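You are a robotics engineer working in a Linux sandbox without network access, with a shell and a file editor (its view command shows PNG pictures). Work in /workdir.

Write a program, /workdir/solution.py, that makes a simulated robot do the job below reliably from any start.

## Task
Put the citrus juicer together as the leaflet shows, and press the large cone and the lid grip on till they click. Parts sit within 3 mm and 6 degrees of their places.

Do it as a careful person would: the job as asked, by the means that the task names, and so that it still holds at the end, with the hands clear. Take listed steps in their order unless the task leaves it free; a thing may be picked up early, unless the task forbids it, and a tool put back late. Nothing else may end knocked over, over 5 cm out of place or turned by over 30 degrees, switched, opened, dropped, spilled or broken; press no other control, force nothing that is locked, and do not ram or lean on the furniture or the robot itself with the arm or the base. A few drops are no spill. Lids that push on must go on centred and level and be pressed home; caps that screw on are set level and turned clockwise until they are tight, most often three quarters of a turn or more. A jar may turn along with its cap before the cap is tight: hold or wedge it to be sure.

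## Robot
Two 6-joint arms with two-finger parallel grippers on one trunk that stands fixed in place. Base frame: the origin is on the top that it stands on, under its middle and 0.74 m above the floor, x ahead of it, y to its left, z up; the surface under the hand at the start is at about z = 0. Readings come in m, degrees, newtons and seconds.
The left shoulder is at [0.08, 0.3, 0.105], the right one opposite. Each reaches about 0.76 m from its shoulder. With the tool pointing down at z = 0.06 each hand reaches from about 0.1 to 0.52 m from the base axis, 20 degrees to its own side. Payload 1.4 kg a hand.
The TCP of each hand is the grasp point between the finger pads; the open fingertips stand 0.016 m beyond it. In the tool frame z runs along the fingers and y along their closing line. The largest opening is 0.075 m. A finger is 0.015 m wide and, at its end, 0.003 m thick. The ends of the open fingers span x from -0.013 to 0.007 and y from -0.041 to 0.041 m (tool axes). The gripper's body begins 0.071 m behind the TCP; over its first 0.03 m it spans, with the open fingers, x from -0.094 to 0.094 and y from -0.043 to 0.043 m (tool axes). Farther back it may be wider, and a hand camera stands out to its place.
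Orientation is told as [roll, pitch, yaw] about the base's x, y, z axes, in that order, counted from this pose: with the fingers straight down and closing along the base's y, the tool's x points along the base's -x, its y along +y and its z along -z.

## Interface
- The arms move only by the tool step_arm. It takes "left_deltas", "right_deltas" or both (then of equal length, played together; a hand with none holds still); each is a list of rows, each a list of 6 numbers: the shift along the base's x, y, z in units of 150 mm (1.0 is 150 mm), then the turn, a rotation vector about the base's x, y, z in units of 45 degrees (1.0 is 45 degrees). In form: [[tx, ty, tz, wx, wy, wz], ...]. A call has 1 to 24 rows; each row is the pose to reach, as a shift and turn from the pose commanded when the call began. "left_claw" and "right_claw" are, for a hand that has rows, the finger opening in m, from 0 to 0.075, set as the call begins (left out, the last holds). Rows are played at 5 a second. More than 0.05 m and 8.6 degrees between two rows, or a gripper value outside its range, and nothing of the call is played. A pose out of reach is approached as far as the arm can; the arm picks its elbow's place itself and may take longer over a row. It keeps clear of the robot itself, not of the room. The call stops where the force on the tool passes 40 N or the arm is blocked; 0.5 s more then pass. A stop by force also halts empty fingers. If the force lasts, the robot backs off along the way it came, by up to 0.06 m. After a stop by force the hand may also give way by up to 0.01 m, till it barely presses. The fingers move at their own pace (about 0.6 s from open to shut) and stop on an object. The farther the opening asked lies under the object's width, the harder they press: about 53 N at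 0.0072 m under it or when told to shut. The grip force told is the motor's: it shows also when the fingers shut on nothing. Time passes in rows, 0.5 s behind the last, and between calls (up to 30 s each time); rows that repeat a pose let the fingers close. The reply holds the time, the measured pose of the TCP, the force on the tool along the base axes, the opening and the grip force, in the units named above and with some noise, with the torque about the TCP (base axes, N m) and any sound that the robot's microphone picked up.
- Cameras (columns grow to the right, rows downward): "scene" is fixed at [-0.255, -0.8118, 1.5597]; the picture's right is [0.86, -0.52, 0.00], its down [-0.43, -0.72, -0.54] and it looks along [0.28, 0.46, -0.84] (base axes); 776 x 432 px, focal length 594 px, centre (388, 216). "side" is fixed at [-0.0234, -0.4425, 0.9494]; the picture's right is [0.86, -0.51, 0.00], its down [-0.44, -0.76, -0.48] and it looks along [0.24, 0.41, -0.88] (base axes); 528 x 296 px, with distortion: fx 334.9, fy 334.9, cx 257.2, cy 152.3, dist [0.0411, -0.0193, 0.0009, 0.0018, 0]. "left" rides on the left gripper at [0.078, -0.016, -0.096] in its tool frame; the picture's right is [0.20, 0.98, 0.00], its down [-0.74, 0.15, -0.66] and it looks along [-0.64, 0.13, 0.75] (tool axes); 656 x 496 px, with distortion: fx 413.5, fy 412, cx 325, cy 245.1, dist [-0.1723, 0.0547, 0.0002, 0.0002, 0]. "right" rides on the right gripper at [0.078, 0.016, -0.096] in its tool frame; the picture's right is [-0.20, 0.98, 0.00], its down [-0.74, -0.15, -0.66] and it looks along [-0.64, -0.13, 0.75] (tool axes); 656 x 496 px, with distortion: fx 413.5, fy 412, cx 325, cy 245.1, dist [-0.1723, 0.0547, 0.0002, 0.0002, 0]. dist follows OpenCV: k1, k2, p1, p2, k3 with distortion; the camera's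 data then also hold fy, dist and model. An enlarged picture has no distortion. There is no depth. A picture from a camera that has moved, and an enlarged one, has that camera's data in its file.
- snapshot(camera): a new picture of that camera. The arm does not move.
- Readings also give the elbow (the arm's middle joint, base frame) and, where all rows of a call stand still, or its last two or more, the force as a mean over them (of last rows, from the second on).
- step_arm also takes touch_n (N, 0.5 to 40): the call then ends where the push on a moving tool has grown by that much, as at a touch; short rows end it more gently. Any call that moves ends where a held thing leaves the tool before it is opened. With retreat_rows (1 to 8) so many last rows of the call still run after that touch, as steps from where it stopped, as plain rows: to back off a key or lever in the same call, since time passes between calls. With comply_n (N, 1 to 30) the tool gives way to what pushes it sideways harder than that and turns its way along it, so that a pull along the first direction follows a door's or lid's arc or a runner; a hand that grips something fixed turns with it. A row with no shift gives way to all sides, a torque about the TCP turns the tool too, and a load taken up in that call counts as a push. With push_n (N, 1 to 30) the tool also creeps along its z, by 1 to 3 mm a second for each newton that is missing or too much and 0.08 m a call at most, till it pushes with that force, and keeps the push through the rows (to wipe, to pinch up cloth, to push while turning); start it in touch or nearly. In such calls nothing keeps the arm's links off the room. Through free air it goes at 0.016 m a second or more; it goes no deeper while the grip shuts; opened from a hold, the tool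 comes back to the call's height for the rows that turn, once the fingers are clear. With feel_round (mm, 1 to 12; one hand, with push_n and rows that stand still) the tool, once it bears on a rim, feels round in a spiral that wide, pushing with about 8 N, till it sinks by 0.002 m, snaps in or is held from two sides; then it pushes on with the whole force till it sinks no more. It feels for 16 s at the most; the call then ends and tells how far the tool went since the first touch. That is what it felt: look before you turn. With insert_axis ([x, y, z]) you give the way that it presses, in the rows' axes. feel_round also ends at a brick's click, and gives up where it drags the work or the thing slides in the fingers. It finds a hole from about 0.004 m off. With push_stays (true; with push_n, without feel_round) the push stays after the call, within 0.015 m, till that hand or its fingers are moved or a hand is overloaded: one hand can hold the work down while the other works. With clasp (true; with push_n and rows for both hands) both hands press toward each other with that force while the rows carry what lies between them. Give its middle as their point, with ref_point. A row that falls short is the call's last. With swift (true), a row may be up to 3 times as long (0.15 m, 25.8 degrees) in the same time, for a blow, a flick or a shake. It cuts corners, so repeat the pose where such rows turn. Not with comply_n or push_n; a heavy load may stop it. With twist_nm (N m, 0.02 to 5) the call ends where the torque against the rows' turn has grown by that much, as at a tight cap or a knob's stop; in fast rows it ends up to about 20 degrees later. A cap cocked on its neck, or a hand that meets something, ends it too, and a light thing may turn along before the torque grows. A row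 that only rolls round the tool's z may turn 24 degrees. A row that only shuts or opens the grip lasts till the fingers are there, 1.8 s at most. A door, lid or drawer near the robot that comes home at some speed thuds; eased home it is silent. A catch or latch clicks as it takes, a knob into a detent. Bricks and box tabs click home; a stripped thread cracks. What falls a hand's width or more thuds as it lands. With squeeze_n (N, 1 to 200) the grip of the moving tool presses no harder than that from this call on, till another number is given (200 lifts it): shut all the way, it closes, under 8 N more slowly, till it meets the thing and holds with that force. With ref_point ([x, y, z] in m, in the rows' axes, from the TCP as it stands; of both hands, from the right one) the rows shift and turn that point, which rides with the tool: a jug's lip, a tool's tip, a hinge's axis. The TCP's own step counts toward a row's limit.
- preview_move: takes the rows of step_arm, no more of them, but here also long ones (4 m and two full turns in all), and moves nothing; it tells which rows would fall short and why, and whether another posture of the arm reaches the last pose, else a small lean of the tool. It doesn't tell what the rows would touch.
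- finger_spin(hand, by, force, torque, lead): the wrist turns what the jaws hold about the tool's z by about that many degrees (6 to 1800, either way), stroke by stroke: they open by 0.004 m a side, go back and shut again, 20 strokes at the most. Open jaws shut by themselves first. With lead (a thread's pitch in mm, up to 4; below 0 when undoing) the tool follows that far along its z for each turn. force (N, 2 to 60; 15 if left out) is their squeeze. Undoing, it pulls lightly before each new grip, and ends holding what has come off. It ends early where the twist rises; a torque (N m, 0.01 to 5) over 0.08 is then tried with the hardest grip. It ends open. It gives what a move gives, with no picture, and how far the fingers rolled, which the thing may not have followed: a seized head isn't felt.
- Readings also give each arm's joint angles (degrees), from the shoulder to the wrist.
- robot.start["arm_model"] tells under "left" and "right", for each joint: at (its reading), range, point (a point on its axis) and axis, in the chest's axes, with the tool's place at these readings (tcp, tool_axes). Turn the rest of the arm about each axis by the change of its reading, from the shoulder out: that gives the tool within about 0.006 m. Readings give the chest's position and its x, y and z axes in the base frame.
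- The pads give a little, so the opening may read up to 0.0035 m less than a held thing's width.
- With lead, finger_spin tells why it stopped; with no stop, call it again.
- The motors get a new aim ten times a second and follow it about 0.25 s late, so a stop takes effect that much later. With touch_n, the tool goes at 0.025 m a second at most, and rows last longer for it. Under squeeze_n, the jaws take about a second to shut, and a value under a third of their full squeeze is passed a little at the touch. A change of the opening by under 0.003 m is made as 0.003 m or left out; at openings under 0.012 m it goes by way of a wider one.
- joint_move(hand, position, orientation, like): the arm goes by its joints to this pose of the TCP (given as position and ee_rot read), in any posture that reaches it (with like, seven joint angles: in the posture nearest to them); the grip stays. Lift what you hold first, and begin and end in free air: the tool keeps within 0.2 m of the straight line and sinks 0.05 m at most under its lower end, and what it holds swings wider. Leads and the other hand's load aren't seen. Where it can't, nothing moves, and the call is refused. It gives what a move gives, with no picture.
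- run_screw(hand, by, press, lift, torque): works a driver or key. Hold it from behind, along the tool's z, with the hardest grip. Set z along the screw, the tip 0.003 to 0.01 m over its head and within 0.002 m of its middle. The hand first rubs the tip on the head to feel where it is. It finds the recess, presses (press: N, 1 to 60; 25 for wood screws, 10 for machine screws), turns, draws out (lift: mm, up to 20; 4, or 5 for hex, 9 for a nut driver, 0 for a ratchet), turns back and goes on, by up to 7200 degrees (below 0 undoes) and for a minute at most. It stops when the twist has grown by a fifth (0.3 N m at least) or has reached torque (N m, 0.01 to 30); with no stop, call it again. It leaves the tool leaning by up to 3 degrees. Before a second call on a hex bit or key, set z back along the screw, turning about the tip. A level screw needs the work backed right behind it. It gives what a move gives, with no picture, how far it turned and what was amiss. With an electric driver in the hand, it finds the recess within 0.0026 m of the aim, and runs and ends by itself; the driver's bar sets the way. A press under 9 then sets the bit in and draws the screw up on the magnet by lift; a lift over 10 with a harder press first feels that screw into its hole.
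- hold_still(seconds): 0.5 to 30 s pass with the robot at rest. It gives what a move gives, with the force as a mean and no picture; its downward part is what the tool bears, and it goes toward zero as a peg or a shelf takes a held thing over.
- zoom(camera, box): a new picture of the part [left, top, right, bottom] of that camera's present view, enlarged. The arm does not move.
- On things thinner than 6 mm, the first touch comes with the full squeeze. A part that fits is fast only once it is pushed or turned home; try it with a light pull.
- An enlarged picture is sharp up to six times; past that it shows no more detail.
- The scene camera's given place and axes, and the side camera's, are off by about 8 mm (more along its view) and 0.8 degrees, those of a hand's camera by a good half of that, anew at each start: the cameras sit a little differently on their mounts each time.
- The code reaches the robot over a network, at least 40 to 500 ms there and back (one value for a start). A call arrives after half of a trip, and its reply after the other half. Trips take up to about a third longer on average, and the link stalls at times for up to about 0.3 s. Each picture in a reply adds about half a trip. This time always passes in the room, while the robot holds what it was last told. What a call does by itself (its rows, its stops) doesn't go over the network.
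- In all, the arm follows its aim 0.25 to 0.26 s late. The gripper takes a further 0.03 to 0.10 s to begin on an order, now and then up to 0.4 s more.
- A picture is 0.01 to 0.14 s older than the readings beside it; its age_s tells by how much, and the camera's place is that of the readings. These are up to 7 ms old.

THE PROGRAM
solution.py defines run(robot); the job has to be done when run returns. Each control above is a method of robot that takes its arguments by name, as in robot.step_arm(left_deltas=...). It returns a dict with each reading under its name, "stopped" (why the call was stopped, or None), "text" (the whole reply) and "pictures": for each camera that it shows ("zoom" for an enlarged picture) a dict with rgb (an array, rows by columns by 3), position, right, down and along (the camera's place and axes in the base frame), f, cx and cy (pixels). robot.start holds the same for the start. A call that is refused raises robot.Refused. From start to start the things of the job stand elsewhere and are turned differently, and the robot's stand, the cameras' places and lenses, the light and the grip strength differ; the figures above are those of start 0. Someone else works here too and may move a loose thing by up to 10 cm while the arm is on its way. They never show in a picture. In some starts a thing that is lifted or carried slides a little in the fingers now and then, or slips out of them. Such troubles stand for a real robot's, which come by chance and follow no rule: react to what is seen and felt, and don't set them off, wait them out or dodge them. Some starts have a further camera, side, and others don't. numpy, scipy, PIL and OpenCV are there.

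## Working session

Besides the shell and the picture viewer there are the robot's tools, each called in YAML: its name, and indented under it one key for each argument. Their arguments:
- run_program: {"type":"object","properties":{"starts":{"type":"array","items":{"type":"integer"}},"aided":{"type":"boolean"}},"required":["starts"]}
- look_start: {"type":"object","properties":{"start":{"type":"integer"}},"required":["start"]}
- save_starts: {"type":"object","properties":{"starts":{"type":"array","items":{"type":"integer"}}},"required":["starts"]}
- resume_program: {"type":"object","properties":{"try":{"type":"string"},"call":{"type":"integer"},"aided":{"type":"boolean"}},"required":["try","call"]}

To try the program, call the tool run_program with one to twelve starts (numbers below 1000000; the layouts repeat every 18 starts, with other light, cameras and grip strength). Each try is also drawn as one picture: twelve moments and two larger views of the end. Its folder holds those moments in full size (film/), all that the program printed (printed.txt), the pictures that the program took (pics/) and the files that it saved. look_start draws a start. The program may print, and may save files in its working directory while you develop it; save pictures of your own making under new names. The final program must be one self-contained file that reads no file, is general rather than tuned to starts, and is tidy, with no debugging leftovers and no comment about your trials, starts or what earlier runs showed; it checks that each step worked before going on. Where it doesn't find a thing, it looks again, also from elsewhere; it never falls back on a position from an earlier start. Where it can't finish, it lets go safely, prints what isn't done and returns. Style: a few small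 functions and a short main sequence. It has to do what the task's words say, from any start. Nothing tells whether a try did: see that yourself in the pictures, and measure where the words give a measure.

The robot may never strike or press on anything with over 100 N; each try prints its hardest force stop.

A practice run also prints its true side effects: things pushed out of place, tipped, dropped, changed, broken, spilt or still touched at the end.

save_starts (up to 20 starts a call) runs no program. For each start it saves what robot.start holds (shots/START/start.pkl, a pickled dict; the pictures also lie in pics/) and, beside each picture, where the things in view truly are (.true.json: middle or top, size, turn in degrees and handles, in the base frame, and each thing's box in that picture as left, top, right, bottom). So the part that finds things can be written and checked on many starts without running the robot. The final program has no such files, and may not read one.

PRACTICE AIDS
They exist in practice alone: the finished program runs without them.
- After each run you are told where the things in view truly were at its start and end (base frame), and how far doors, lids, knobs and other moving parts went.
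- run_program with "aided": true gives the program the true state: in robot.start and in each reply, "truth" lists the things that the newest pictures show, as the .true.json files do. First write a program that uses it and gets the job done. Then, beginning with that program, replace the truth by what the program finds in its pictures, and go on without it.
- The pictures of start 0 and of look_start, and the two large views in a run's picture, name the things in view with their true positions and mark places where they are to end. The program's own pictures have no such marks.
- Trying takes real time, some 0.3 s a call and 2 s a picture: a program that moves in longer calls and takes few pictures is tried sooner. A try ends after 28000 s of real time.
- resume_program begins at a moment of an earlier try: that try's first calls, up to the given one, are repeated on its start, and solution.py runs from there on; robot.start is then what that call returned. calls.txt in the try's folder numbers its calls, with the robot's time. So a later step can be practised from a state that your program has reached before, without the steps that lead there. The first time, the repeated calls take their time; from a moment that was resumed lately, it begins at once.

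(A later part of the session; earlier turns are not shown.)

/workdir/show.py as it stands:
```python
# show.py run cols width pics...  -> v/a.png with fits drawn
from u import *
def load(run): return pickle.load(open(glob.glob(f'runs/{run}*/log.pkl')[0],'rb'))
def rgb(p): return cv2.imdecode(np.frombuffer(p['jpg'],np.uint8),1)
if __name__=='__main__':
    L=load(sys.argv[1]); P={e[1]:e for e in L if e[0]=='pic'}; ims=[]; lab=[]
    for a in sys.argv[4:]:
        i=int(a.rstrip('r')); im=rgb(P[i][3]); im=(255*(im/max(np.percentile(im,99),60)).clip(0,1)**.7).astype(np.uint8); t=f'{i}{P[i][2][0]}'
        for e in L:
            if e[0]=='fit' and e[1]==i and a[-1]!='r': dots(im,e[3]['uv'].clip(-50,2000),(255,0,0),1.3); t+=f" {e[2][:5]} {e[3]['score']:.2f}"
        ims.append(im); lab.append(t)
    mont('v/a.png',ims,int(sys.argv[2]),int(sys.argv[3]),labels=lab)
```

```bash
cd /workdir && cat src/e_*.py src/f_*.py
```

```text
# ---------------------------------------------------------------- the arms

JOINTS = [0, 1, 3, 4, 5, 6]
NOD, FLEX = ([1], [2]), ([3, 4], [0, 1])  # the shoulder for height, the wrist for the two ways across
FRICTION = np.array([.25, .85, .75, .7, .5, .5]) * DEG
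STIFFNESS = np.array([80, 80, 80, 10, 10, 10])
SLACK = np.array([.12, .12, .15, .25, .25, .25]) * DEG
ELBOW_STRAIGHT = 20 * DEG


class Chain:
    """The kinematics of an arm as its readings have them."""

    def __init__(self, start, side):
        model, chest = start['arm_model'][side], framed(start['chest axes'], start['chest position'])
        self.zero, self.limits = np.radians(model['at'])[JOINTS], np.radians(model['range'])[JOINTS]
        self.limits[2, 0] = ELBOW_STRAIGHT
        self.points = apply(chest, np.array(model['point'])[JOINTS])
        self.axes = unit(np.array(model['axis'])[JOINTS]) @ chest[:3, :3].T
        self.tool = chest @ framed(model['tool_axes'], model['tcp'])
        self.screws = np.zeros((6, 4, 4))
        self.screws[:, :3, :3], self.screws[:, :3, 3] = skew(self.axes), np.cross(self.points, self.axes)

    def forward(self, joints):
        """Tool poses, joint axes and joint places."""
        angles = (joints - self.zero)[..., None, None]
        links = np.eye(4) + np.sin(angles) * self.screws + (1 - np.cos(angles)) * (self.screws @ self.screws)
        for i in range(1, 6):
            links[..., i, :, :] = links[..., i - 1, :, :] @ links[..., i, :, :]
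        axes, points = ((links[..., :3, :3] @ v[..., None])[..., 0] for v in (self.axes, self.points))
        return links[..., 5, :, :] @ self.tool, axes, points + links[..., :3, 3]

    def solve(self, goals, seed=None):
        """Joint angles for tool poses, and how far they are from their limits (-1: out of reach)."""
        joints = np.tile(self.zero if seed is None else seed, goals.shape[:-2] + (1,))
        if seed is None:
            wrist = goals[..., :3, 3] - .16 * goals[..., :3, 2] - self.points[0]
            joints[..., 0] = np.arctan2(wrist[..., 1], wrist[..., 0]) * self.axes[0, 2]
        for _ in range(16):
            at, axes, points = self.forward(joints)
            miss = change(at, goals) * [1, 1, 1, .2, .2, .2]
            if abs(miss).max() < 2e-5:
                break
            pull = np.concatenate([np.cross(axes, at[..., None, :3, 3] - points), .2 * axes], -1)
            step = np.linalg.solve(pull @ pull.swapaxes(-1, -2) + 1e-5 * np.eye(6), pull @ miss[..., None])[..., 0]
            step /= np.maximum(1, 2 * abs(step).max(-1, keepdims=True))
            joints = np.clip(joints + step, *self.limits.T)
        room = np.minimum(joints - self.limits[:, 0], self.limits[:, 1] - joints).min(-1)
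        return joints, np.where(norm(miss, axis=-1) < .001, room, -1)


class Arm:
    """An arm. Its true pose is its reading with the errors of its stand and of its joints."""

    def __init__(self, cell, side):
        self.cell, self.side, self.chain = cell, side, Chain(cell.robot.start, side)
        self.shoulder, self.joints, self.load = self.chain.points[0], self.chain.zero, None
        self.stand, self.offsets, self.slack = np.eye(4), np.zeros(6), np.zeros(6)
        self.friction = np.outer([-1, 1], FRICTION)
        cell.belief.enrol(self, np.r_[[.004] * 3, [.01] * 3, [.012] * 3, [.04] * 3, SLACK])
        self.read(cell.robot.start)
        self.aimed, self.eye = self.joints, Eye(cell, side, self)
        self.fingers = Part(cell.belief, 'fingers', OPEN_FINGERS, carrier=self, local=np.eye(4))

    def read(self, reply):
        turn = Rotation.from_euler('xyz', reply[self.side + '_ee_rot'], degrees=True).as_rotvec()
        at = pose(turn, reply[self.side + '_position']) @ pointing(0, 0)
        self.note(at, np.radians(reply[self.side + '_joint angles'])[JOINTS])
        self.opening = reply[self.side + '_grip_width']

    def note(self, at, joints):
        """Take in a new reading of the tool's pose. The joints' slack changes as they move."""
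        joints = self.chain.solve(at, joints)[0]
        keep = np.exp(-max(norm(joints - self.joints) - .002, 0) / .4)
        self.cell.belief.widen(self.slots[12:], SLACK * np.sqrt(1 - keep ** 2), keep)
        self.joints, self.slack = joints, self.slack * keep

    def posture(self, joints):
        """True tool pose, joint axes and joint places for these readings."""
        at, axes, points = self.chain.forward(joints + self.offsets + self.slack)
        return self.stand @ at, axes @ self.stand[:3, :3].T, apply(self.stand, points)

    def place(self):
        return self.posture(self.joints)[0]

    def solve(self, goals, near=False):
        """Readings that bring the tool truly to these poses, and their room to the limits."""
        error = self.offsets + self.slack
        joints, room = self.chain.solve(inv(self.stand) @ goals, self.joints + error if near else None)
        return joints - error, room - abs(error[2])

    def sway(self):
        _, axes, points = self.posture(self.joints)
        turns = np.c_[np.cross(points, axes), axes].T
        sway = np.zeros((6, len(self.cell.belief.cov)))
        sway[:, self.slots] = np.hstack([adjoint(pose(shift=self.shoulder)), turns, turns])
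        return sway

    def correct(self, step):
        self.stand = changed(self.stand, step[:6], self.shoulder)
        self.offsets, self.slack = self.offsets + step[6:12], self.slack + step[12:]

    def bearing(self, point):
        return np.arctan2(*(point - self.shoulder)[1::-1])

    def nodded(self, joints, angle):
        """A posture, raised by the shoulder."""
        return joints - np.eye(6)[1] * angle

    def turned(self, joints, outward):
        """A posture, turned by an angle from straight ahead toward the arm's own side."""
        return np.r_[np.sign(self.shoulder[1]) * self.chain.axes[0, 2] * outward, joints[1:]]

    def solids(self, opening):
        """Fingers, hand and camera, each with its pose in the tool's frame."""
        fingers = [(finger, pose(shift=Y * side * opening / 2)) for finger, side in zip(FINGERS, (1, -1))]
        return fingers + [(solid, np.eye(4)) for solid in HAND] + [(CAMERA, self.eye.local)]

    def skeleton(self, joints):
        """The tool's pose, and the line through the links up to the motor that juts out of the wrist."""
        tool, axes, points = self.posture(joints)
        return tool, np.vstack([points[:5], points[4] + .03 * axes[4] * np.sign(axes[4] @ (points[4] - points[5]))])

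    def body(self):
        """The solids of the hand and the links, each with its pose."""
        tool, pivots = self.skeleton(self.joints)
        links = [Solid(np.vstack([a + LINK.corners, b + LINK.corners])) for a, b in zip(pivots, pivots[1:])]
        return [(solid, tool @ at) for solid, at in self.solids(self.opening)] + [(link, np.eye(4)) for link in links]

    def command(self, aims, opening=None, **options):
        """Send the joints' aims, one for each row."""
        aims = np.clip(aims, *(self.chain.limits + [DEG / 2, -DEG / 2]).T)
        if opening is not None:
            options[self.side + '_claw'] = float(np.clip(opening, 0, WIDEST))
        for rows in np.array_split(aims, (len(aims) + 23) // 24):
            poses = self.chain.forward(np.vstack([self.aimed, rows]))[0]
            deltas = change(poses[0], poses[1:]) / np.repeat([.15, 45 * DEG], 3)
            reply = self.cell.call('step_arm', **{self.side + '_deltas': deltas.tolist()}, **options)
            stop = reply['stopped'] or ('out of reach' in reply['text'] and 'a pose is out of reach')
            self.aimed = self.joints if stop else rows[-1]
            if self.load and self.opening < .6 * self.load.design.pinch[2] - .001:
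                part, self.load = self.load, None
                self.cell.lose(part)
                raise Setback(f'the {part.name} slipped out')
            if stop or 'leant on' in reply['text']:
                raise Setback(stop or 'an arm touched something')

    def play(self, path, opening=None, free=True):
        """Follow a path of readings, each joint aimed past it by what its friction holds back.
        In free air, what the joints end off the path tells their friction better."""
        weight, lead, aims = self.load.design.weight if self.load else 0, np.zeros(6), []
        for step, joints in zip(np.diff([self.joints, *path], axis=0), path):
            lead = np.clip(lead + 10 * step, *self.friction)
            aims.append(joints + lead + self.strain(joints, weight))
        self.command(self.ramp(aims[0])[:-1] + aims + [aims[-1], aims[-1], aims[-1] - lead], opening)
        if free:
            self.friction += (self.friction == lead) * (path[-1] - self.joints) / 4
            self.friction = np.clip(self.friction, np.outer([-1.7, .3], FRICTION), np.outer([-.3, 1.7], FRICTION))

    def strain(self, joints, force):
        """How far past a posture the soft joints are aimed to bear a downward force at the pads."""
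        tool, axes, points = self.chain.forward(joints)
        return np.cross(axes, apply(tool, PAD * Z) - points)[:, 2] * force / STIFFNESS

    def ramp(self, aim):
        """Small steps from the last aim to another."""
        return list(np.linspace(self.aimed, aim, int(abs(aim - self.aimed).sum() / (4 * DEG)) + 2)[1:])

    def glide(self, goal, stride=.008, free=True):
        """Move the tool in a straight line."""
        step = change(self.place(), goal)
        count = int(max(norm(step[:3]) / stride, norm(step[3:]) / (3 * DEG))) + 3
        path, room = self.solve(changed(self.place(), np.outer(eased(count), step)), near=True)
        if room[-1] < -.5:
            raise Setback('a pose is out of reach')
        self.play(path, free=free)

    def nudge(self, point, shift, joints, ways):
        """Shift a point that moves with the tool by a few joints alone, which spares the others' friction."""
        _, axes, points = self.posture(self.joints)
        pull, step = np.cross(axes, point - points)[np.ix_(joints, ways)], np.zeros(6)
        step[joints] = np.linalg.lstsq(pull.T, shift[ways], rcond=.2)[0]
        self.play(self.joints + np.outer(eased(3 + int(norm(shift[ways]) / .002)), step), free=False)

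    def settle(self, goal, within, spot=PAD * Z, free=True):
        """Glide to a pose, and nudge a spot of the tool's frame to where it should be. Tells what is left."""
        for _ in range(6):
            point = apply(self.place(), spot)
            miss = apply(goal, spot) - point
            if norm(miss[:2]) > .003 or abs(miss[2]) > .006 or norm(change(self.place(), goal)[3:]) > 2 * DEG:
                self.glide(goal, .005, free)
            elif abs(miss[2]) > within + .001:
                self.nudge(point, miss, *NOD)
            elif norm(miss[:2]) > within:
                self.nudge(point, miss, *FLEX)
            else:
                break
        return norm(apply(goal, spot) - apply(self.place(), spot))

    def relax(self):
        self.command(self.ramp(self.joints) + [self.joints])

    def grip(self, opening, **options):
        """Rest where the arm is, and move the fingers."""
        self.command(self.ramp(self.joints) + [self.joints] * 5, opening, **options)

    def bear_down(self, tool, force):
        """Push the pads straight down from a tool pose, by the give of the joints."""
        joints = self.solve(tool, near=True)[0]
        lead = self.strain(joints, -force)
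        aim = joints + lead + np.clip(lead, -FRICTION, FRICTION)
        self.command(self.ramp(aim) + [aim])


# ---------------------------------------------------------------- the cell, and planning in it

BOARD = .008
PERCHES = np.radians([(0, -15, 80, 80, 90, 0), (0, 2, 72, 62, 90, 0)])


class Cell:
    """The robot and the parts."""

    def __init__(self, robot):
        self.robot, self.belief = robot, Belief()
        self.arms, self.scene = [Arm(self, 'left'), Arm(self, 'right')], Eye(self, 'scene')
        self.base = Part(self.belief, 'base', BASE)
        self.steps = [Part(self.belief, design.name, design.shape, design) for design in STEPS]
        self.shaft, self.jug = self.steps[:2]
        self.socket = Part(self.belief, 'socket', SOCKET, carrier=self.base, local=raised(np.eye(4), .0553))
        self.handle = Part(self.belief, 'handle', HANDLE, carrier=self.jug)
        self.holder = Part(self.belief, 'holder', RACKED_SHAFT)
        self.parts = [self.base, *self.steps, self.socket, self.handle, self.holder]
        self.stack, self.spots, self.whim = [self.base], [], 0.

    def call(self, control, **arguments):
        try:
            reply = getattr(self.robot, control)(**arguments)
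        except self.robot.Refused as refusal:
            raise Setback(str(refusal)) from None
        for arm in self.arms:
            if control != 'zoom':
                arm.read(reply)
            if arm.load and any(sound in reply.get('heard', '') for sound in ('snap', 'click')):
                arm.load.clicked = on_juicer(self, arm.load.place())
        return reply

    def lose(self, part):
        """A part has left the fingers. Over the juicer it has most likely fallen to its seat."""
        if on_juicer(self, part.place()):
            part.hand_to(self.base)
            part.put(on_axis(self, part))
            part.unsettle(.007, 8 * DEG)
        else:
            part.forget()

    def other(self, arm):
        return self.arms[arm is self.arms[0]]

    def guide(self, part, height):
        """The part on which another is centred when its foot is this high over the base's."""
        name = part.design.host if height > part.design.entry - .012 else part.design.bed
        return next(p for p in self.parts if p.name == name)

    def blockers(self, eye, part, own=True):
        """The arms and parts that may hide a part from a camera."""
        if part and part.shape is OPEN_FINGERS:
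            return []
        arms = [solid for arm in self.arms for solid in arm.body()[:3 * own if arm.eye is eye else None]]
        return arms + [(p.shape, p.place()) for p in [self.base, *self.steps, self.holder]
                       if p.known and p is not part and (part is self.shaft or not p.shape.clear)
                       and not (part is self.socket and p is self.base)]


class Room:
    """The free room for an arm. Parts that it works on may come closer; so may a load's foot."""

    def __init__(self, arm, close=(), absent=(), alone=False):
        cell, self.arm = arm.cell, arm
        known = [p for p in cell.parts if p.known]
        carried = [p for p in known if arm in (p.carrier, getattr(p.carrier, 'carrier', None))]
        self.load = [(p.shape.hull, inv(arm.place()) @ p.place()) for p in carried if p not in absent]
        clouds = [(apply(p.place(), p.shape.skin), .01 * (p in close)) for p in known
                  if p not in carried and p not in absent]
        post = np.mean([a.shoulder for a in cell.arms], 0) * [0, 1, 0] - .03 * X
        clouds.append((apply(pose(shift=post), POST.skin), -.02))
        if not alone:
            other = cell.other(arm)
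            clouds += [(apply(at, solid.skin), -.015) for solid, at in other.body()]
        self.points = np.vstack([points for points, _ in clouds])
        self.spare = np.concatenate([np.full(len(points), spare) for points, spare in clouds])
        self.front = max([p.middle()[0] + p.shape.radius for p in known if p not in carried] + [.48])

    def behind_front(self, points):
        """How far points stay back from where the leaflet may stand."""
        return (self.front + .03 + .35 * points[:, 2] - points[:, 0]).min()

    def clearance(self, joints, opening, floor=BOARD):
        """The least gap between the arm and anything else. floor: how low the fingers may come."""
        tool, pivots = self.arm.skeleton(joints)
        near = norm(self.points - apply(tool, -.08 * Z), axis=1) < .26
        own = np.vstack([np.linspace(pivots[0] * [1, 1, 0], pivots[0] + .05 * Z, 6), np.linspace(*pivots[1:3], 10)])
        points, spare = np.vstack([self.points[near], own]), np.r_[self.spare[near], [-.046] * 6, [-.038] * 10]
        gaps = [self.behind_front(pivots) - .045]
        for i, (solid, at) in enumerate(self.arm.solids(opening) + self.load):
            corners = apply(tool @ at, solid.corners)
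            gaps += [(solid.gaps(apply(inv(tool @ at), points)) + spare).min(),
                     corners[:, 2].min() - (floor if i < 2 else max(floor, BOARD)), self.behind_front(corners)]
        for a, b in zip(pivots[1:], pivots[2:]):
            along = np.clip((self.points - a) @ (b - a) / norm(b - a) ** 2, 0, 1)
            gaps.append((norm(self.points - a - along[:, None] * (b - a), axis=1) + self.spare).min() - .042)
        return min(gaps)


def sweep(arm, start, end):
    """A gentle path in the joints from one posture to another."""
    poses = arm.chain.forward(np.linspace(start, end, 11))[0]
    steps = change(poses[:-1], poses[1:])
    count = int(16 * max(norm(steps[:, :3], axis=1).max() / .04, norm(steps[:, 3:], axis=1).max() / (6 * DEG))) + 3
    return start + np.outer(eased(count), end - start)


def travel(arm, goal, opening=None):
    """Go to a posture by the first way that is free: directly or by raised postures."""
    room, start = Room(arm), arm.joints
    width = max(arm.opening, opening or 0)
    wanted = min(.025, room.clearance(start, width), room.clearance(goal, width)) - .002
    ways = [[], [np.r_[start[0], goal[1:]]], [np.r_[goal[0], start[1:]]]]
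    ways += [[arm.nodded(start, angle), arm.nodded(goal, angle)] for angle in (.15, .4)]
    for headings in ([(start[0] + goal[0]) / 2], [start[0]], [goal[0]], [start[0], goal[0]]):
        ways += [[np.r_[heading, perch[1:]] for heading in headings] for perch in PERCHES]
    best, best_gap = None, -np.inf
    for way in ways:
        stops = [start, *way, goal]
        path = np.vstack([sweep(arm, a, b) for a, b in zip(stops, stops[1:])])
        gap = min(room.clearance(joints, width) for joints in path)
        if gap > best_gap + .002:
            best, best_gap = path, gap
        if gap >= wanted:
            break
    if best_gap < min(wanted, .005):
        raise Setback('no way is free')
    arm.play(best, opening)


def park(arm):
    goal = arm.turned(PERCHES[0], 20 * DEG)
    if norm(arm.joints - goal) > .15:
        travel(arm, goal, None if arm.load else WIDEST)


def viewpoint(arm, points, part=None, slope=45 * DEG, distance=.28, aside=0., clear=.03, alone=False):
    """The posture from which the camera best shows these points, near the wished slope, distance
    and bearing of its look, and how far it falls short of that."""
    target, room, eye = points.mean(0), Room(arm, alone=alone), arm.eye
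    sight = unit(eye.local[:3, 2] - .33 * eye.local[:3, 1])
    turn, tilt, length = grid(np.arange(-60, 61, 15) * DEG, np.arange(-20, 66, 10) * DEG,
                              distance * np.array([.65, .8, 1, 1.2, 1.45, 1.75]))
    tools = pointing(arm.bearing(target) + turn, tilt)
    tools[:, :3, 3] = target - (tools[:, :3, :3] @ (eye.local[:3, 3] + np.outer(length, sight))[..., None])[..., 0]
    joints, leeway = arm.solve(tools)
    cost = abs(np.arcsin(-tools[:, 2, :3] @ sight) - slope) + abs(np.log(length / distance)) + .5 * abs(turn - aside)
    cost += arm.cell.whim * RANDOM.random(len(cost))
    blockers, best, best_cost = arm.cell.blockers(eye, part, own=False), None, np.inf
    floor = .05 if all(p.known for p in arm.cell.steps) else .1
    for i in np.argsort(cost):
        if cost[i] < best_cost and leeway[i] > 5 * DEG and room.clearance(joints[i], WIDEST, floor) > clear:
            view = View(tools[i] @ eye.local, .87 * eye.lens['f'], eye.size / 2, eye.size)
            view.blockers = [(solid, tools[i] @ at) for solid, at in arm.solids(WIDEST)[:3]] + blockers
            total = cost[i] + 2 * (1 - view.shows(points).mean())
            if total < best_cost:
                best, best_cost = joints[i], total
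    return best_cost, best


def view_from(arm, points, part=None, **wishes):
    """Go where the camera shows these points. Tells whether there is such a place."""
    joints = viewpoint(arm, points, part, **wishes)[1]
    if joints is not None:
        travel(arm, joints, WIDEST)
    return joints is not None


def inspect(cell, points, part=None, **wishes):
    """Bring the hand camera that can see these points best to them, and return that camera."""
    arm = min(cell.arms, key=lambda arm: viewpoint(arm, points, part, alone=True, **wishes)[0])
    park(cell.other(arm))
    view_from(arm, points, part, **wishes)
    return arm.eye


# ---------------------------------------------------------------- choosing grasps

LEANS = np.arange(-180, 180, 5) * DEG


def span(part):
    """How wide the fingers open to take a part."""
    return min(part.design.pinch[2] + part.design.gape, WIDEST)


def grasps(part):
    """Tool poses in a part's frame, one for each side and lean."""
    radius, height, _ = part.design.pinch
    side, lean = grid([1, -1] if radius else [0], LEANS)
    pads = pose(Z * 30 * DEG * part.shape.keyed, np.outer(side * radius, Y) + height * Z)
    return pads @ pointing(0, lean) @ pose(shift=-PAD * Z)


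def lowest(part, at):
    return apply(at, part.shape.skin)[:, 2].min()


def on_juicer(cell, at):
    return norm((at - cell.base.place())[:2, 3]) < .08


def rise(cell, part, at):
    """How far above this pose the part, or the fingers round it, are clear of what is there."""
    own = apply(at, part.shape.skin)[:, 2].max() - apply(at, part.design.pinch[1] * Z)[2] + .025
    if not on_juicer(cell, at):
        return own
    return max(own, max(apply(p.place(), p.shape.skin)[:, 2].max() for p in cell.stack) + .015 - lowest(part, at))


def ratings(arm, part, at, holds):
    """For each of the holds: how well the arm has the part at this pose and above it (0: not at all,
    1: easily), and the tool's pose at the best spin about the part's axis."""
    cell, there = arm.cell, not arm.load and np.allclose(at, part.place())
    room = Room(arm, [part] + cell.stack * bool(on_juicer(cell, at)), [] if there else [part], alone=True)
    spins = pose(np.outer(np.arange(0, 360, 60 if part.shape.keyed else 15) * DEG, Z))
    tools = at @ spins @ holds[:, None]
    rating, floor = np.zeros(tools.shape[:2]), lowest(part, at) - .01
    tried = tuple(np.nonzero((tools[..., 2, 2] < -.15) & (abs(tools[..., 2, 1]) < .45)))
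    if len(tried[0]):
        joints, leeway = arm.solve(raised(tools[tried][:, None], np.array([0, rise(cell, part, at)])))
        ease = np.minimum(leeway.min(1) / (15 * DEG), 1) - .06 * norm(joints[:, 0, 4:] - [np.pi / 2, 0], axis=1) \
            - .1 * joints[:, 0, 1].clip(0) ** 2 - .35 * np.arccos(-tools[tried][:, 2, 2]) ** 2
        ease *= 1 - cell.whim * RANDOM.random(len(ease))
        for k in np.argsort(-ease):
            hold, spin = tried[0][k], tried[1][k]
            if ease[k] > max(rating[hold].max(), .1):
                gap = min(room.clearance(q, span(part), floor) for q in joints[k])
                rating[hold, spin] = ease[k] * np.clip(gap / .012, 0, 1)
    return rating.max(1), tools[np.arange(len(tools)), rating.argmax(1)]


def on_axis(cell, part, height=None):
    """The centred pose at which a part's foot is this high over the base's, by default at its seat."""
    height = height or part.design.seat
    guide, base = cell.guide(part, height).place(), cell.base.place()
    at = guide @ pose(shift=Z * (height - (inv(base) @ guide)[2, 3]))
    return changed(at, np.r_[0, 0, 0, turn_between(at[:3, 2], base[:3, 2])])


def stations(arm, part, tilts):
    """Poses in which an arm may lay a part down, at the handiest of the places that have been cleared."""
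    taken = np.vstack([p.sample() for p in arm.cell.parts if p.known and part not in (p, p.carrier)])
    free = [spot for spot in arm.cell.spots if norm((taken - spot)[:, :2], axis=1).min() > part.shape.size + .01]
    return [pose(shift=spot + BOARD * Z) @ rest for rest in rests(part.shape, tilts, 30)
            for spot in sorted(free, key=lambda spot: abs(norm((spot - arm.shoulder)[:2]) - .33))[:1]]


def plan(cell, part):
    """The arm and its tool's pose to take a part, and where to bring it: onto the juicer (None) if one
    grasp serves at both ends, or else to the pose on the table from which it gets there most easily.
    Onto its side a part may be let drop from a tilt of 15 degrees."""
    holds, at = grasps(part), part.place()
    takes, tools = map(np.array, zip(*[ratings(arm, part, at, holds) for arm in cell.arms]))
    ends, rated = [None], [[ratings(arm, part, on_axis(cell, part), holds)[0] for arm in cell.arms]]
    if np.minimum(takes, rated[0]).max() < .3:
        ends += [end for arm in cell.arms for end in stations(arm, part, [0, *part.shape.tilts()])]
        rated += [[ratings(arm, part, end, holds)[0] for arm in cell.arms] for end in ends[1:]]
    rated = np.array(rated)
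    lying = np.array([end is not None and abs(end[2, 2]) < .9 for end in ends])[:, None, None]
    puts = np.maximum(rated, .8 * lying * np.maximum(np.roll(rated, 3, -1), np.roll(rated, -3, -1)))
    links, worth = np.minimum(rated[:, None], puts).max((2, 3)), np.eye(len(ends))[0]
    for _ in range(3):
        worth[1:] = .6 * np.minimum(links[1:], worth).max(1)
    rating = np.minimum(np.minimum(takes, puts), worth[:, None, None]) * (1 + .2 * takes * puts)
    end, side, hold = np.unravel_index(rating.argmax(), rating.shape)
    if rating.max() < .03:
        raise Setback(f'there is no way to take the {part.name}')
    return cell.arms[side], tools[side, hold], ends[end]
```

```bash
cd /workdir && cat src/a_*.py; cat devfoot.py; cat mk.sh at.sh t21.py
```

```text
"""Put the citrus juicer together with two arms.

Every part is found by fitting its outline to the pictures of the hand cameras. One Kalman filter
holds the parts' poses and the errors of the arms' readings. One arm carries each part to the
juicer while the other watches from the side; the part is lined up by both cameras, lowered by
touch, and checked before the next one is fetched.
"""
import contextlib
import itertools
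from collections import namedtuple

import cv2
import numpy as np
from numpy.linalg import inv, norm
from scipy.linalg import block_diag
from scipy.spatial import ConvexHull
from scipy.spatial.transform import Rotation

X, Y, Z = np.eye(3)
DEG = np.pi / 180
RANDOM = np.random.default_rng(0)


class Setback(Exception):
    """A step did not work out."""


# ---------------------------------------------------------------- geometry

def unit(v):
    return v / np.maximum(norm(v, axis=-1, keepdims=True), 1e-12)


def skew(v):
    return np.cross(np.eye(3), np.asarray(v)[..., None, :])


def pose(turn=(0, 0, 0), shift=(0, 0, 0)):
    """4 x 4 poses from rotation vectors and shifts."""
    turn, shift = np.broadcast_arrays(np.asarray(turn, float), shift)
    k, angle = skew(unit(turn)), norm(turn, axis=-1)[..., None, None]
    at = np.zeros(turn.shape[:-1] + (4, 4))
    at[..., :3, :3] = np.eye(3) + np.sin(angle) * k + (1 - np.cos(angle)) * k @ k
    at[..., :3, 3], at[..., 3, 3] = shift, 1
    return at


def framed(axes, origin):
    """The pose with these three axes."""
    return pose(Rotation.from_matrix(np.transpose(axes)).as_rotvec(), origin)


def raised(at, height):
    return pose(shift=np.multiply.outer(height, Z)) @ at


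def apply(at, points):
    return points @ at[:3, :3].T + at[:3, 3]


def change(before, after):
    """Shifts and rotation vectors that lead from poses to poses."""
    turn = after[..., :3, :3] @ before[..., :3, :3].swapaxes(-1, -2)
    turn = Rotation.from_matrix(turn.reshape(-1, 3, 3)).as_rotvec().reshape(turn.shape[:-1])
    return np.concatenate([after[..., :3, 3] - before[..., :3, 3], turn], -1)


def changed(at, step, centre=None):
    """The pose after shifts and turns about a point, by default its origin."""
    centre = at[:3, 3] if centre is None else centre
    return pose(step[..., 3:], centre + step[..., :3]) @ pose(shift=-centre) @ at


def adjoint(at):
    """Maps a small shift and turn in a frame's own axes to the world's axes and origin."""
    turn = at[:3, :3]
    return np.block([[turn, skew(at[:3, 3]) @ turn], [np.zeros((3, 3)), turn]])


def angle_between(a, b):
    return np.arctan2(norm(np.cross(a, b)), a @ b)


def turn_between(a, b):
    return unit(np.cross(a, b)) * angle_between(a, b)


def pointing(bearing, tilt):
    """Tool poses whose fingers lean by tilt from straight down toward a bearing."""
    return pose(np.multiply.outer(bearing, Z)) @ pose(np.multiply.outer(np.pi - tilt, Y))


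def eased(count):
    """Shares of a way that begin and end gently."""
    return (1 - np.cos(np.pi * np.arange(1, count + 1) / count)) / 2


def grid(*values):
    """All combinations of the values, one array for each."""
    return [a.ravel() for a in np.meshgrid(*values, indexing='ij')]


class Solid:
    """The convex hull of some corners."""

    def __init__(self, corners):
        hull = ConvexHull(corners)
        self.corners, self.planes = corners[hull.vertices], np.unique(hull.equations.round(6), axis=0)
        shares = np.array([(i, j, 4 - i - j) for i in range(5) for j in range(5 - i)]) / 4
        self.skin = np.unique((shares @ corners[hull.simplices]).reshape(-1, 3).round(4), axis=0)

    def gaps(self, points):
        return (points @ self.planes[:, :3].T + self.planes[:, 3]).max(-1)

    def hides(self, points, eye):
        near, far = (p @ self.planes[:, :3].T + self.planes[:, 3] - .001 for p in (points, eye))
        cut = near / np.where(near == far, 1e-9, near - far)
        enter = np.where(near > 0, np.where(far < 0, cut, 2), 0).max(-1)
        return enter < np.where((far > 0) & (near <= 0), cut, 1).min(-1)


def box(*spans):
    return Solid(np.column_stack(grid(*spans)) / 1000)


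class Shape:
    """A solid of revolution. outline: (radius, height, weight of that ring as an edge) in mm, from
    the bottom outward, up and inward again. lines: further edges, as (weight, chain of points).
    sure: the least share of its edges that a picture of it shows. tube: its lines are this thick."""

    def __init__(self, outline, lines=(), sure=.5, clear=False, smooth=True, tube=0, tint=None):
        outline = np.array(outline, float)
        self.rz, self.weights = outline[:, :2] / 1000, outline[:, 2]
        self.sure, self.clear, self.smooth, self.tube, self.keyed = sure, clear, smooth, tube / 1000, bool(lines)
        self.radius, self.height = self.rz.max(0)
        self.size, self.tint = max(self.radius, self.height / 2), tint
        self.grain = np.clip(self.radius / 16, .0015, .003)
        self.normals = unit(np.diff(self.rz, axis=0)[:, ::-1] * [1, -1])
        chains = [(weight, np.array(chain) / 1000) for weight, chain in lines]
        self.lines = [(weight, a, b) for weight, chain in chains for a, b in zip(chain, chain[1:])]
        self.skin = self.surface()
        ways = np.vstack([self.ring(1, z, 12, 0)[:, :3] for z in (-3, 0, 3)])
        self.hull = Solid(self.skin[(self.skin @ ways.T).argmax(0)])
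        self.envelope = np.vstack([self.ring(norm(self.skin[:, :2], axis=1).max() + .008, z, 12, 0)[:, :3]
                                   for z in (-.008, self.height + .008)])

    def surface(self):
        """Points all over the shape."""
        rz = np.vstack([np.linspace(a, b, int(norm(b - a) / .008) + 2)[:-1]
                        for a, b in zip(self.rz, self.rz[1:])])
        rings = [self.ring(r, z, int(r * 700) + 6, 0)[:, :3] for r, z in rz]
        lines = [np.linspace(a, b, 5) + way * self.tube / 2 for _, a, b in self.lines for way in (X, Y, Z, -Y, -Z)]
        return np.vstack(lines if self.tube else rings + lines[::5])

    @staticmethod
    def ring(r, z, count, weight):
        a = np.linspace(0, 2 * np.pi, count, endpoint=False)
        c, s, one = np.cos(a), np.sin(a), np.ones(count)
        return np.c_[r * c, r * s, z * one, -s, c, 0 * one, weight * one]

    def edges(self, eye):
        """Points, directions and weights of the edges for an eye, all in the shape's frame."""
        gap = self.size / 14
        found = []
        for i, ((r, z), weight) in enumerate(zip(self.rz, self.weights)):
            ring = self.ring(r, z, int(np.clip(2 * np.pi * r / gap, 30, 80)), weight)
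            if self.smooth and not self.clear and 0 < i < len(self.normals):
                sight = np.c_[unit(ring[:, :2]) @ eye[:2] - r, eye[2] - ring[:, 2]]
                ring[(sight @ self.normals[i - 1]) * (sight @ self.normals[i]) < 0, 6] = 1
            found.append(ring[ring[:, 6] > 0])
        for weight, a, b in self.straight_edges(eye):
            count = max(int(norm(b - a) / gap + .8), 2)
            along = (np.arange(count)[:, None] + .5) / count
            found.append(np.c_[a + along * (b - a), np.tile(np.r_[unit(b - a), weight], (count, 1))])
        found = np.vstack(found)
        if not self.clear:
            found = found[~self.hides(found[:, :3], eye)]
        return found[:, :3], found[:, 3:6], found[:, 6]

    def straight_edges(self, eye):
        """Its lines, and those along which its outer faces turn away from the eye."""
        if self.tube:
            return [(weight, *(np.array([a, b]) + side * self.tube * unit(np.cross(b - a, eye - a))))
                    for weight, a, b in self.lines for side in (.5, -.5)]
        lines = list(self.lines)
        for a, b, (nr, nz) in zip(self.rz, self.rz[1:], self.normals):
            c = (nr * a[0] - nz * (eye[2] - a[1])) / max(nr * np.hypot(*eye[:2]), 1e-9)
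            if self.smooth and nr > .1 and abs(c) < 1:
                for t in np.arctan2(eye[1], eye[0]) + np.array([1, -1]) * np.arccos(c):
                    lines.append((1, *(np.array([r * np.cos(t), r * np.sin(t), z]) for r, z in (a, b))))
        return lines

    def hides(self, points, eye):
        """Which of the points lie behind the solid."""
        ray = unit(eye - points)
        p = points + ray * .0012 + unit(points * [1, 1, 0]) * 5e-5
        (r0, z0), (r1, z1) = self.rz[:-1].T, self.rz[1:].T
        z1 = np.where(z1 == z0, z0 + 1e-6, z1)
        slope = (r1 - r0) / (z1 - z0)
        r, dr = r0 + slope * (p[:, 2:] - z0), slope * ray[:, 2:]
        a = (ray[:, :2] ** 2).sum(1)[:, None] - dr * dr
        b = (ray[:, :2] * p[:, :2]).sum(1)[:, None] - r * dr
        c = (p[:, :2] ** 2).sum(1)[:, None] - r * r
        hidden = np.zeros(len(p), bool)
        with np.errstate(invalid='ignore', divide='ignore'):
            for sign in (1, -1):
                t = (-b + sign * np.sqrt(b * b - a * c)) / a
                z = p[:, 2:] + t * ray[:, 2:]
                hidden |= ((t > 0) & ((z - z0) * (z - z1) <= 0)).any(1)
        return hidden

    def middle(self, at):
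        return apply(at, Z * self.height / 2)

    def sample(self, at):
        """Some sixty points of its skin."""
        return apply(at, self.skin[::len(self.skin) // 60 + 1])

    def resting(self, tilt, bearing=0.):
        """The pose in which it lies on the table, tilted toward a bearing, with its middle over the origin."""
        at = pose(Z * bearing) @ pose(Y * tilt)
        return pose(shift=-np.r_[self.middle(at)[:2], apply(at, self.skin)[:, 2].min()]) @ at

    def tilts(self):
        """The tilts other than upright at which it can lie."""
        hull = ConvexHull(np.vstack([self.rz, self.rz * [-1, 1]]))
        centre, found = np.array([0, self.skin[:, 2].mean()]), []
        for (a, b), (nr, nz, _) in zip(hull.points[hull.simplices], hull.equations):
            if nr > -1e-6 and nz > -.99 and -.1 < (centre - a) @ (b - a) / norm(b - a) ** 2 < 1.1 and norm(b - a) > .009:
                found.append(np.arctan2(abs(nr), -nz))
        return found




# ======== development only
import pickle, time, traceback
TRIES = 7
LOG = []; TRUTH = {}; OUT = []
TNAME = {'base': 'juicer motor base', 'shaft': 'drive shaft', 'jug': 'juice jug', 'collar': 'green collar', 'strainer': 'white strainer', 'pulp disc': 'pulp disc', 'small cone': 'small cone', 'large cone': 'large cone', 'lid': 'juicer lid', 'lid grip': 'lid grip'}
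def say(*a): OUT.append(' '.join(str(x) for x in a))
def mm(v): return np.round(np.asarray(v) * 1e3, 1)
def dg(v): return np.round(np.asarray(v) / DEG, 1)
def truepose(t):
    at = pose(Z * t['yaw'] * DEG, t['centre'])
    return at @ pose(shift=[-.019 * ('jug' in t['name']), 0, -t['size'][2] / 2])
def wrap(owner, name, after=None, before=None):
    get = globals().get if owner is None else lambda n: getattr(owner, n)
    old = get(name)
    if old is None: return
    def new(*a, **k):
        if before: before(*a, **k)
        r = old(*a, **k)
        if after: after(r, *a, **k)
        return r
    if owner is None: globals()[name] = new
    else: setattr(owner, name, new)
NCALL = [0]; NOW = [0]; PIC = [None, -1]
def _call(r, cell, control, **k):
    NCALL[0] += 1; NOW[0] = r.get('t', NOW[0])
    for t in r.get('truth') or []: TRUTH[t['name']] = dict(t, call=NCALL[0])
    LOG.append(('call', NCALL[0], control, k, {n: v for n, v in r.items() if n != 'pictures'}))
    if control != 'zoom':
        ex = [l for l in r['text'].split('\n') if l and not l.startswith(('t:', 'left_', 'right_', 'chest', 'left joints', 'right joints', 'truth'))]
        side = 'left' if 'left_deltas' in k or k.get('hand') == 'left' else 'right'; arm = cell.arms[side == 'right']
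        rel = ''
        if arm.load and cell.base.known and norm((arm.load.place() - cell.base.place())[:2, 3]) < .03:
            l = inv(cell.base.place()) @ arm.load.place(); rel = f'load {mm(l[:3,3])} {dg(l[:2,2])}'
        say(f"#{NCALL[0]} t{NOW[0]:.0f} {side[0]} n{len(k.get(side+'_deltas',[]))}", mm(arm.place()[:3, 3]), 'F', np.round(r[side + '_wrist_force']).astype(int), 'w', mm(arm.opening), rel, ex or '')
wrap(Cell, 'call', _call)
def _picture(v, eye, *a):
    PIC[1] += 1; v.n = PIC[1]; arm = eye.carrier or eye.cell.arms[0]
    LOG.append(('pic', PIC[1], eye.name, dict(jpg=cv2.imencode('.jpg', v.rgb, [cv2.IMWRITE_JPEG_QUALITY, 92, cv2.IMWRITE_JPEG_SAMPLING_FACTOR, cv2.IMWRITE_JPEG_SAMPLING_FACTOR_444])[1].tobytes(), at=v.at, f=v.f, centre=v.centre, call=NCALL[0], tool=arm.place(), opening=arm.opening, joints=[a.joints for a in eye.cell.arms], truth={n: t for n, t in TRUTH.items() if n in TNAME.values()})))
wrap(Eye, 'picture', _picture)
_fit = fit
class Fit2(Fit): pass
def fit(view, *a):
    f = Fit2(*_fit(view, *a)); f.view = view; f.blockers = view.blockers; return f
_absorb = Eye.absorb
def absorb(self, part, found, **k):
    v = found.view; guess = part.place(); doubt = self.doubt(part)
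    uv = v.edges(part.shape, found.at).uv
    LOG.append(('fit', v.n, part.name, dict(score=found.score, at=found.at, guess=guess, cam=v.at.copy(), uv=uv.astype(np.float32), cov=found.cov, doubt=doubt, carrier=getattr(part.carrier, 'side', getattr(part.carrier, 'name', None)),
        blockers=[(next((n for n, s in SHAPES.items() if s is b), None), at) for b, at in found.blockers])))
    inn = v.at[:3, :3].T @ (part.shape.middle(found.at) - part.middle())
    ok = _absorb(self, part, found, **k); t = TRUTH.get(TNAME.get(part.name.replace('holder', 'shaft'))); b = TRUTH.get('juicer motor base'); err = ''
    if t and t['call'] >= NCALL[0] - 3:
        tm = np.array(t['centre']) - (pose(Z * t['yaw'] * DEG)[:3, 0] * .019 if 'jug' in t['name'] else 0)
        err = f"err {mm(part.middle() - tm)} tilt {dg(angle_between(part.place()[:3,2], Z))}/{t['tilt']}"
        if b and norm((tm - b['centre'])[:2]) < .03: err += f" true {mm(tm - b['centre'] + Z * (.0375 - part.shape.height / 2))}"
    if t and part.shape.keyed or part.name in ('socket', 'handle'):
        t = t or (b if part.name == 'socket' else TRUTH.get('juice jug'))
        if t: err += f" yaw {dg(np.arctan2(*part.place()[1::-1, 0]))}/{t['yaw']}"
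    say(f"   p{v.n} {self.name[0]} {part.name}: {'ok' if ok else 'NO'} {found.score:.2f} n{len(uv)} inn {mm(inn)} {dg(angle_between(found.at[:3,2], guess[:3,2]))} sd {mm(np.sqrt(np.diag(doubt)[:3].max()))}", err)
    return ok
Eye.absorb = absorb
SHAPES = {n: s for n, s in list(globals().items()) if isinstance(s, (Shape, Solid))} | {'F0': FINGERS[0], 'F1': FINGERS[1]} | {f'H{i}': h for i, h in enumerate(HAND)}
for _n in ('pick', 'insert', 'survey', 'set_down', 'seek', 'examine', 'press', 'release', 'lay_down', 'lower', 'line_up', 'centre'):
    wrap(None, _n, before=lambda *a, _n=_n, **k: say('==', _n, *[getattr(x, 'name', getattr(x, 'side', '')) for x in a]))
_init = Setback.__init__
def _setback(self, *a): say('!! SETBACK', *a); _init(self, *a)
Setback.__init__ = _setback
def _plan(r, cell, part): say('== plan', part.name, r[0].side, 'tilt', dg(np.arccos(-r[1][2, 2])), 'to', r[2] if r[2] is None else (mm(r[2][:3, 3]), np.round(r[2][:3, 2], 2)))
wrap(None, 'misfit', lambda r, cell, part: say('   misfit', part.name, mm(r), mm((inv(on_axis(cell, part)) @ part.place())[:3, 3]), dg((inv(on_axis(cell, part)) @ part.place())[:2, 2])))
wrap(None, 'plan', _plan)
wrap(None, 'sink', before=lambda arm, lead, turn: turn and say('== twist', dg(turn)))
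wrap(None, 'detect', lambda r, eye, views, part, fallen, *a: say('   detect', eye.name, part.name, fallen, part.known and round(part.trust, 2)))
wrap(Belief, 'surprise', lambda r, *a: r > 20 and say('   SURPRISE', round(r)))
wrap(None, 'has_moved', lambda r, *a: r and say('!! MOVED   the juicer has moved'))
_run = run
def run(robot):
    np.set_printoptions(precision=4, suppress=True, linewidth=200)
    for t in robot.start.get('truth') or []: TRUTH[t['name']] = dict(t, call=0)
    LOG.append(('start', {k: v for k, v in robot.start.items() if k != 'pictures'}))
    try: _run(robot)
    except Exception: say(traceback.format_exc())
    finally:
        pickle.dump(LOG, open('log.pkl', 'wb')); open('out.txt', 'w').write('\n'.join(OUT))
        print('calls', NCALL[0], 't', NOW[0], 'cpu', round(time.process_time()))
#!/bin/sh
# mk.sh [final]: build solution.py from src/
cd /workdir; cat src/[a-h]_*.py > solution.py; [ "$1" = final ] || cat devfoot.py $1 >> solution.py; python -m pyflakes solution.py 2>/dev/null | head; python -c "import ast;ast.parse(open('solution.py').read())"
#!/bin/sh
# at.sh run fromcall tocall [grep-v]
f=$(ls -d runs/$1*)/out.txt
awk -v a=$2 -v b=$3 '/^#/{n=substr($1,2)+0} n>=a&&n<=b' $f | grep -Ev "${4:-^$}" | sed -E "s/stopped in row ([0-9]+) \((left|right) hand\): /STOP\1 /; s/; the commanded pose is now the measured one//g; s/\. /  /g; s/ +/ /g; s/\[ /[/g; s/ \]/]/g; s/ n[0-9]+ inn/ inn/; s/ sd [0-9.]+//" | cut -c1-${W:-140}
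from t10 import *
from show import load,rgb
def view_of(L,n):
    e=[e for e in L if e[0]=='pic' and e[1]==n][0]; p=e[3]; im=rgb(p)
    return View(p['at'],p['f'],p['centre'],im.shape[1::-1],im),p
if __name__=='__main__':
  for run,n,shape,name,fallen in (('022_start37',163,GRIP,'lid grip',True),('022_start37',172,GRIP,'lid grip',True),('022_start36',25,JUG,'juice jug',False),('022_start39',80,COLLAR,'green collar',True)):
    v,p=view_of(load(run),n); t=p['truth'][name]; print(run,n,t['centre'],t['tilt'],'cam',v.at[:3,3],'f',v.f)
    for g in sightings(v,shape,fallen):
        f=fit(v,shape,g,v.along(shape,g,.006,.025)); print('  ',mm(shape.middle(g)),g[:3,2],'->',mm(shape.middle(f.at)),f.at[:3,2],round(f.score,2),round(v.overlap(shape,f.at),2))
    if shape.tint:
        uv=v.project(np.array(t['centre'])[None]); lv=np.log(v.sample(uv[None])+8)[0,0]; print('tint',lv[:2]-lv[1:],uv)
```

```bash
cd /workdir && W=150 ./at.sh 024_start77 30 46 | head -70; echo ......; W=150 ./at.sh 024_start77 172 195 | head -70
```

```text
#33 t96 l n13 [358.7 245.5 255.3] F [2 -1 2] w 75.0 
#34 t99 l n13 [288.3 374.1 294.5] F [-1 0 -2] w 75.0 
 detect scene small cone False False
#39 t110 r n13 [239.1 -222.5 239.6] F [2 1 4] w 75.0 
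#40 t114 r n13 [160.2 -168.7 208.5] F [-1 0 -2] w 75.0 
 p24 r base: ok 0.61 inn [-2.1 -2.8 -2.2] 0.2 err [-12.3 -8.7 1.3] tilt 0.2/0 true [0 0 0.]
 p24 r collar: ok 0.69 inn [0.1 1.6 0.8] 0.7 err [-8.3 -5.9 -1] tilt 0.2/0
 p24 r pulp disc: ok 0.74 inn [0.7 0.4 0.2] 0.1 err [-7.5 -8 -0.1] tilt 0.5/0
 p24 r large cone: ok 0.71 inn [1.2 -0.2 1] 0.7 err [-4.2 -7.7 -1.4] tilt 11.3/11
 p24 r lid: ok 0.54 inn [0.3 1.7 2.7] 0.3 err [-14.4 -7.4 1.7] tilt 0.2/0
 p24 r small cone: ok 0.68 inn [0 0 0.] 0.0 err [-16.9 -9.8 12.7] tilt 9.8/0
 detect right small cone False 0.68
== seek 
== examine jug
#42 t122 r n22 [203.7 197.8 166.5] F [0 -4 -2] w 75.0 
 detect right jug False False
 p26 r large cone: ok 0.84 inn [1.1 1.5 2.8] 0.8 err [-4 -7.4 -1.4] tilt 11.3/11
 detect right jug False False
!! SETBACK the jug is not where it was
== survey 
 detect scene jug False False
== seek 
......
#172 t380 r n12 [395.9 -0.3 199.4] F [1 2 2] w 32.0 
 p94 l base: ok 0.91 inn [-0.1 0.1 -0.3] 0.3 err [-12.3 -9 1.1] tilt 0.2/0 true [0 0 0.]
 p94 l socket: ok 0.78 inn [-0.1 0.1 -0.2] 0.4 yaw 116.9/179.0
 p94 l shaft: ok 0.76 inn [-0 -0.1 2.4] 1.5 err [-10.7 -9.6 1.3] tilt 0.7/0 true [-1 0 54.5] yaw -3.4/-119.0
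 p95 r base: ok 0.85 inn [0.4 -0.1 0.5] 0.5 err [-12.3 -9 1.1] tilt 0.2/0 true [0 0 0.]
 p95 r socket: ok 0.61 inn [0.2 0.4 -0] 0.1 yaw 116.9/179.0
 p95 r shaft: ok 0.67 inn [1.4 0.9 -0.1] 3.2 err [-12 -8.6 2] tilt 0.8/0 true [-1 0 54.5] yaw -3.6/-119.0
 misfit shaft 0.4 [-0.2 0.2 0.4] [0.5 0.2]
== seek 
== examine jug
#175 t386 l n23 [290.6 375.5 293.4] F [0 0 -1] w 75.0 
#176 t390 r n13 [379.2 106.9 166.3] F [0 1 1] w 75.0 
#177 t393 r n12 [201.1 198.2 157.8] F [2 6 1] w 75.0 
 detect right jug False False
 p97 r large cone: ok 0.88 inn [1.5 1.8 1.4] 0.3 err [-4.3 -8.3 -2.2] tilt 11.6/11
 p97 r jug: ok 0.39 inn [0 0 0.] 0.0 err [-8.5 -7 1.1] tilt 0.6/0
 detect right jug False 0.39
!! SETBACK the jug is not where it was
== seek 
== examine jug
#180 t397 r n6 [201.4 196.3 167.9] F [1 3 1] w 75.0 
 detect right jug False False
 p99 r large cone: ok 0.90 inn [-0.5 -1.2 -0.3] 0.1 err [-4.3 -8.3 -2.4] tilt 11.6/11
 p99 r jug: ok 0.39 inn [0 0 0.] 0.0 err [-7.8 -6.6 0.2] tilt 0.5/0
 detect right jug False 0.39
!! SETBACK the jug is not where it was
== seek 
== examine jug
#183 t402 r n6 [202.1 196.2 167.6] F [0 -3 -1] w 75.0 
 detect right jug False False
 p101 r large cone: ok 0.89 inn [-0.8 -0.6 -0.2] 0.1 err [-4.3 -8.3 -2.5] tilt 11.5/11
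 p101 r jug: ok 0.40 inn [0 0 0.] 0.0 err [-7.3 -6.5 -0.1] tilt 0.5/0
 detect right jug False 0.4
!! SETBACK the jug is not where it was
== seek 
== examine jug
#186 t407 r n6 [202.3 195.4 166.8] F [0 0 0] w 75.0 
 detect right jug False False
 p103 r large cone: ok 0.88 inn [-1.2 0.4 -0.3] 0.1 err [-4.3 -8.3 -2.6] tilt 11.5/11
 p103 r jug: ok 0.40 inn [0 0 0.] 0.0 err [-6.8 -6.6 -0.4] tilt 0.4/0
 detect right jug False 0.4
!! SETBACK the jug is not where it was
== seek 
== examine jug
#189 t412 r n6 [202.2 195.5 166.5] F [-1 0 0] w 75.0 
 detect right jug False False
 p105 r large cone: ok 0.86 inn [-0.8 0.1 -0.1] 0.1 err [-4.2 -8.3 -2.7] tilt 11.5/11
 p105 r jug: ok 0.41 inn [0 0 0.] 0.0 err [-7 -6.7 -0.8] tilt 0.5/0
 detect right jug False 0.41
!! SETBACK the jug is not where it was
== seek 
== examine jug
#192 t420 r n21 [402.2 -172.7 265.1] F [3 1 3] w 75.0 
#193 t425 r n21 [275.6 -385.6 290.8] F [-1 2 -2] w 75.0 
#194 t429 l n17 [187.4 360.6 168.9] F [0 0 0] w 75.0 
 p106 l jug: ok 0.45 inn [0 0 0.] 0.0 err [-8.1 -6.9 2.4] tilt 0.8/0
 detect left jug False 0.45
 p107 l handle: ok 0.54 inn [0.1 -0.3 -0.1] 0.2 yaw 122.3/121.0
== plan jug left tilt 34.7 to None
== pick left jug 
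```

```bash
cd /workdir && W=150 ./at.sh 024_start73 498 512 | head -50; echo ......; W=150 ./at.sh 024_start73 628 645 | head -50
```

```text
#499 t1134 r n8 [428.6 -204.8 35.1] F [0 0 1] w 51.8 
#500 t1136 r n6 [429.2 -204.9 35.4] F [0 0 0] w 31.0 
#501 t1139 r n11 [428.7 -204.3 75.3] F [-1 0 -1] w 31.0 
 p181 r lid grip: ok 0.82 inn [-0 0.6 -0] 1.7 err [-12.1 2 -1.1] tilt 68.3/68
== insert right
#503 t1144 r n18 [475.9 -266 167.6] F [0 0 -2] w 31.0 
#504 t1148 r n18 [496.7 -306.1 270.7] F [1 -1 -2] w 31.0 
#505 t1153 r n17 [378.8 -0.1 272.6] F [2 1 2] w 31.0 load [2.1 -2.1 248] [-0.6 -0.4] 
#506 t1158 l n23 [260.7 110.3 314.9] F [0 0 0] w 74.9 
 p182 l strainer: NO 0.30 inn [-0 -2.5 -0.4] 0.7 err [-10 2.1 -1] tilt 0.2/0 true [0 0 119.5]
#508 t1162 l n8 [240.1 121.7 279.7] F [2 0 2] w 74.9 
 p183 l strainer: NO 0.38 inn [-0.1 -1.4 0.6] 0.4 err [-10 2.1 -1] tilt 0.2/0 true [0 0 119.5]
 p184 l strainer: NO 0.40 inn [-0.2 -1.8 0.8] 0.5 err [-10 2.1 -1] tilt 0.2/0 true [0 0 119.5]
!! SETBACK the juicer is not where it was
== lay_down right
#511 t1167 r n14 [480.7 -181.2 246.2] F [4 2 3] w 31.0 
#512 t1170 r n13 [421.7 -196.1 63] F [2 1 2] w 31.0 
 p185 r lid grip: ok 0.79 inn [-0.1 0.1 -0.1] 0.1 err [-8.3 0.3 0.2] tilt 0.1/1
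......
#628 t1422 r n7 [383.3 -0.3 236] F [2 0 1] w 31.0 load [2.2 -1 213.2] [-1.4 -1.9] 
== release right base
#629 t1423 r n2 [383.2 -0.2 236] F [2 0 2] w 31.0 load [2.1 -0.9 213.2] [-1.4 -1.9] 
#630 t1425 r n6 [383.2 -0.2 235.9] F [1 0 0] w 51.8 
#631 t1428 r n10 [382.2 -0.4 266.8] F [0 -1 0] w 51.8 
 p222 l lid: ok 0.46 inn [0.5 -0 -0.3] 0.3 err [-9.1 1.4 -1.6] tilt 0.2/0 true [-1 0 152.5]
 p222 l lid grip: ok 0.81 inn [0.2 -2.1 3.3] 2.3 err [-7.4 0.2 -2.6] tilt 0.5/0 true [-1 0 214.]
 p223 r lid: ok 0.51 inn [-0.8 0.5 -0.2] 0.3 err [-9 1.3 -1.5] tilt 0.2/0 true [-1 0 152.5]
 p223 r lid grip: ok 0.79 inn [2 -0.1 1.4] 0.8 err [-8.7 1.3 -2] tilt 0.4/0 true [-1 0 214.]
#634 t1434 r n17 [258.2 -175.3 289.1] F [1 1 1] w 74.9 
#635 t1438 r n17 [279.3 -376.8 290] F [-1 0 0] w 74.9 
#636 t1440 l n9 [288.4 88.4 273.3] F [1 0 -2] w 74.9 
 p224 l large cone: NO 0.39 inn [-0.6 -1.7 8.7] 4.0 err [-10.2 2.6 -1.2] tilt 0.6/0 true [-1 -1 142.3]
#638 t1444 l n10 [337.7 47.4 261.6] F [-3 2 -2] w 74.9 
 p225 l large cone: NO 0.28 inn [0.4 -1.2 0.8] 0.6 err [-10.2 2.6 -1.2] tilt 0.6/0 true [-1 -1 142.3]
!! SETBACK the large cone has left its place
#640 t1451 l n23 [281.1 383.4 287.6] F [0 0 0] w 74.9 
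```

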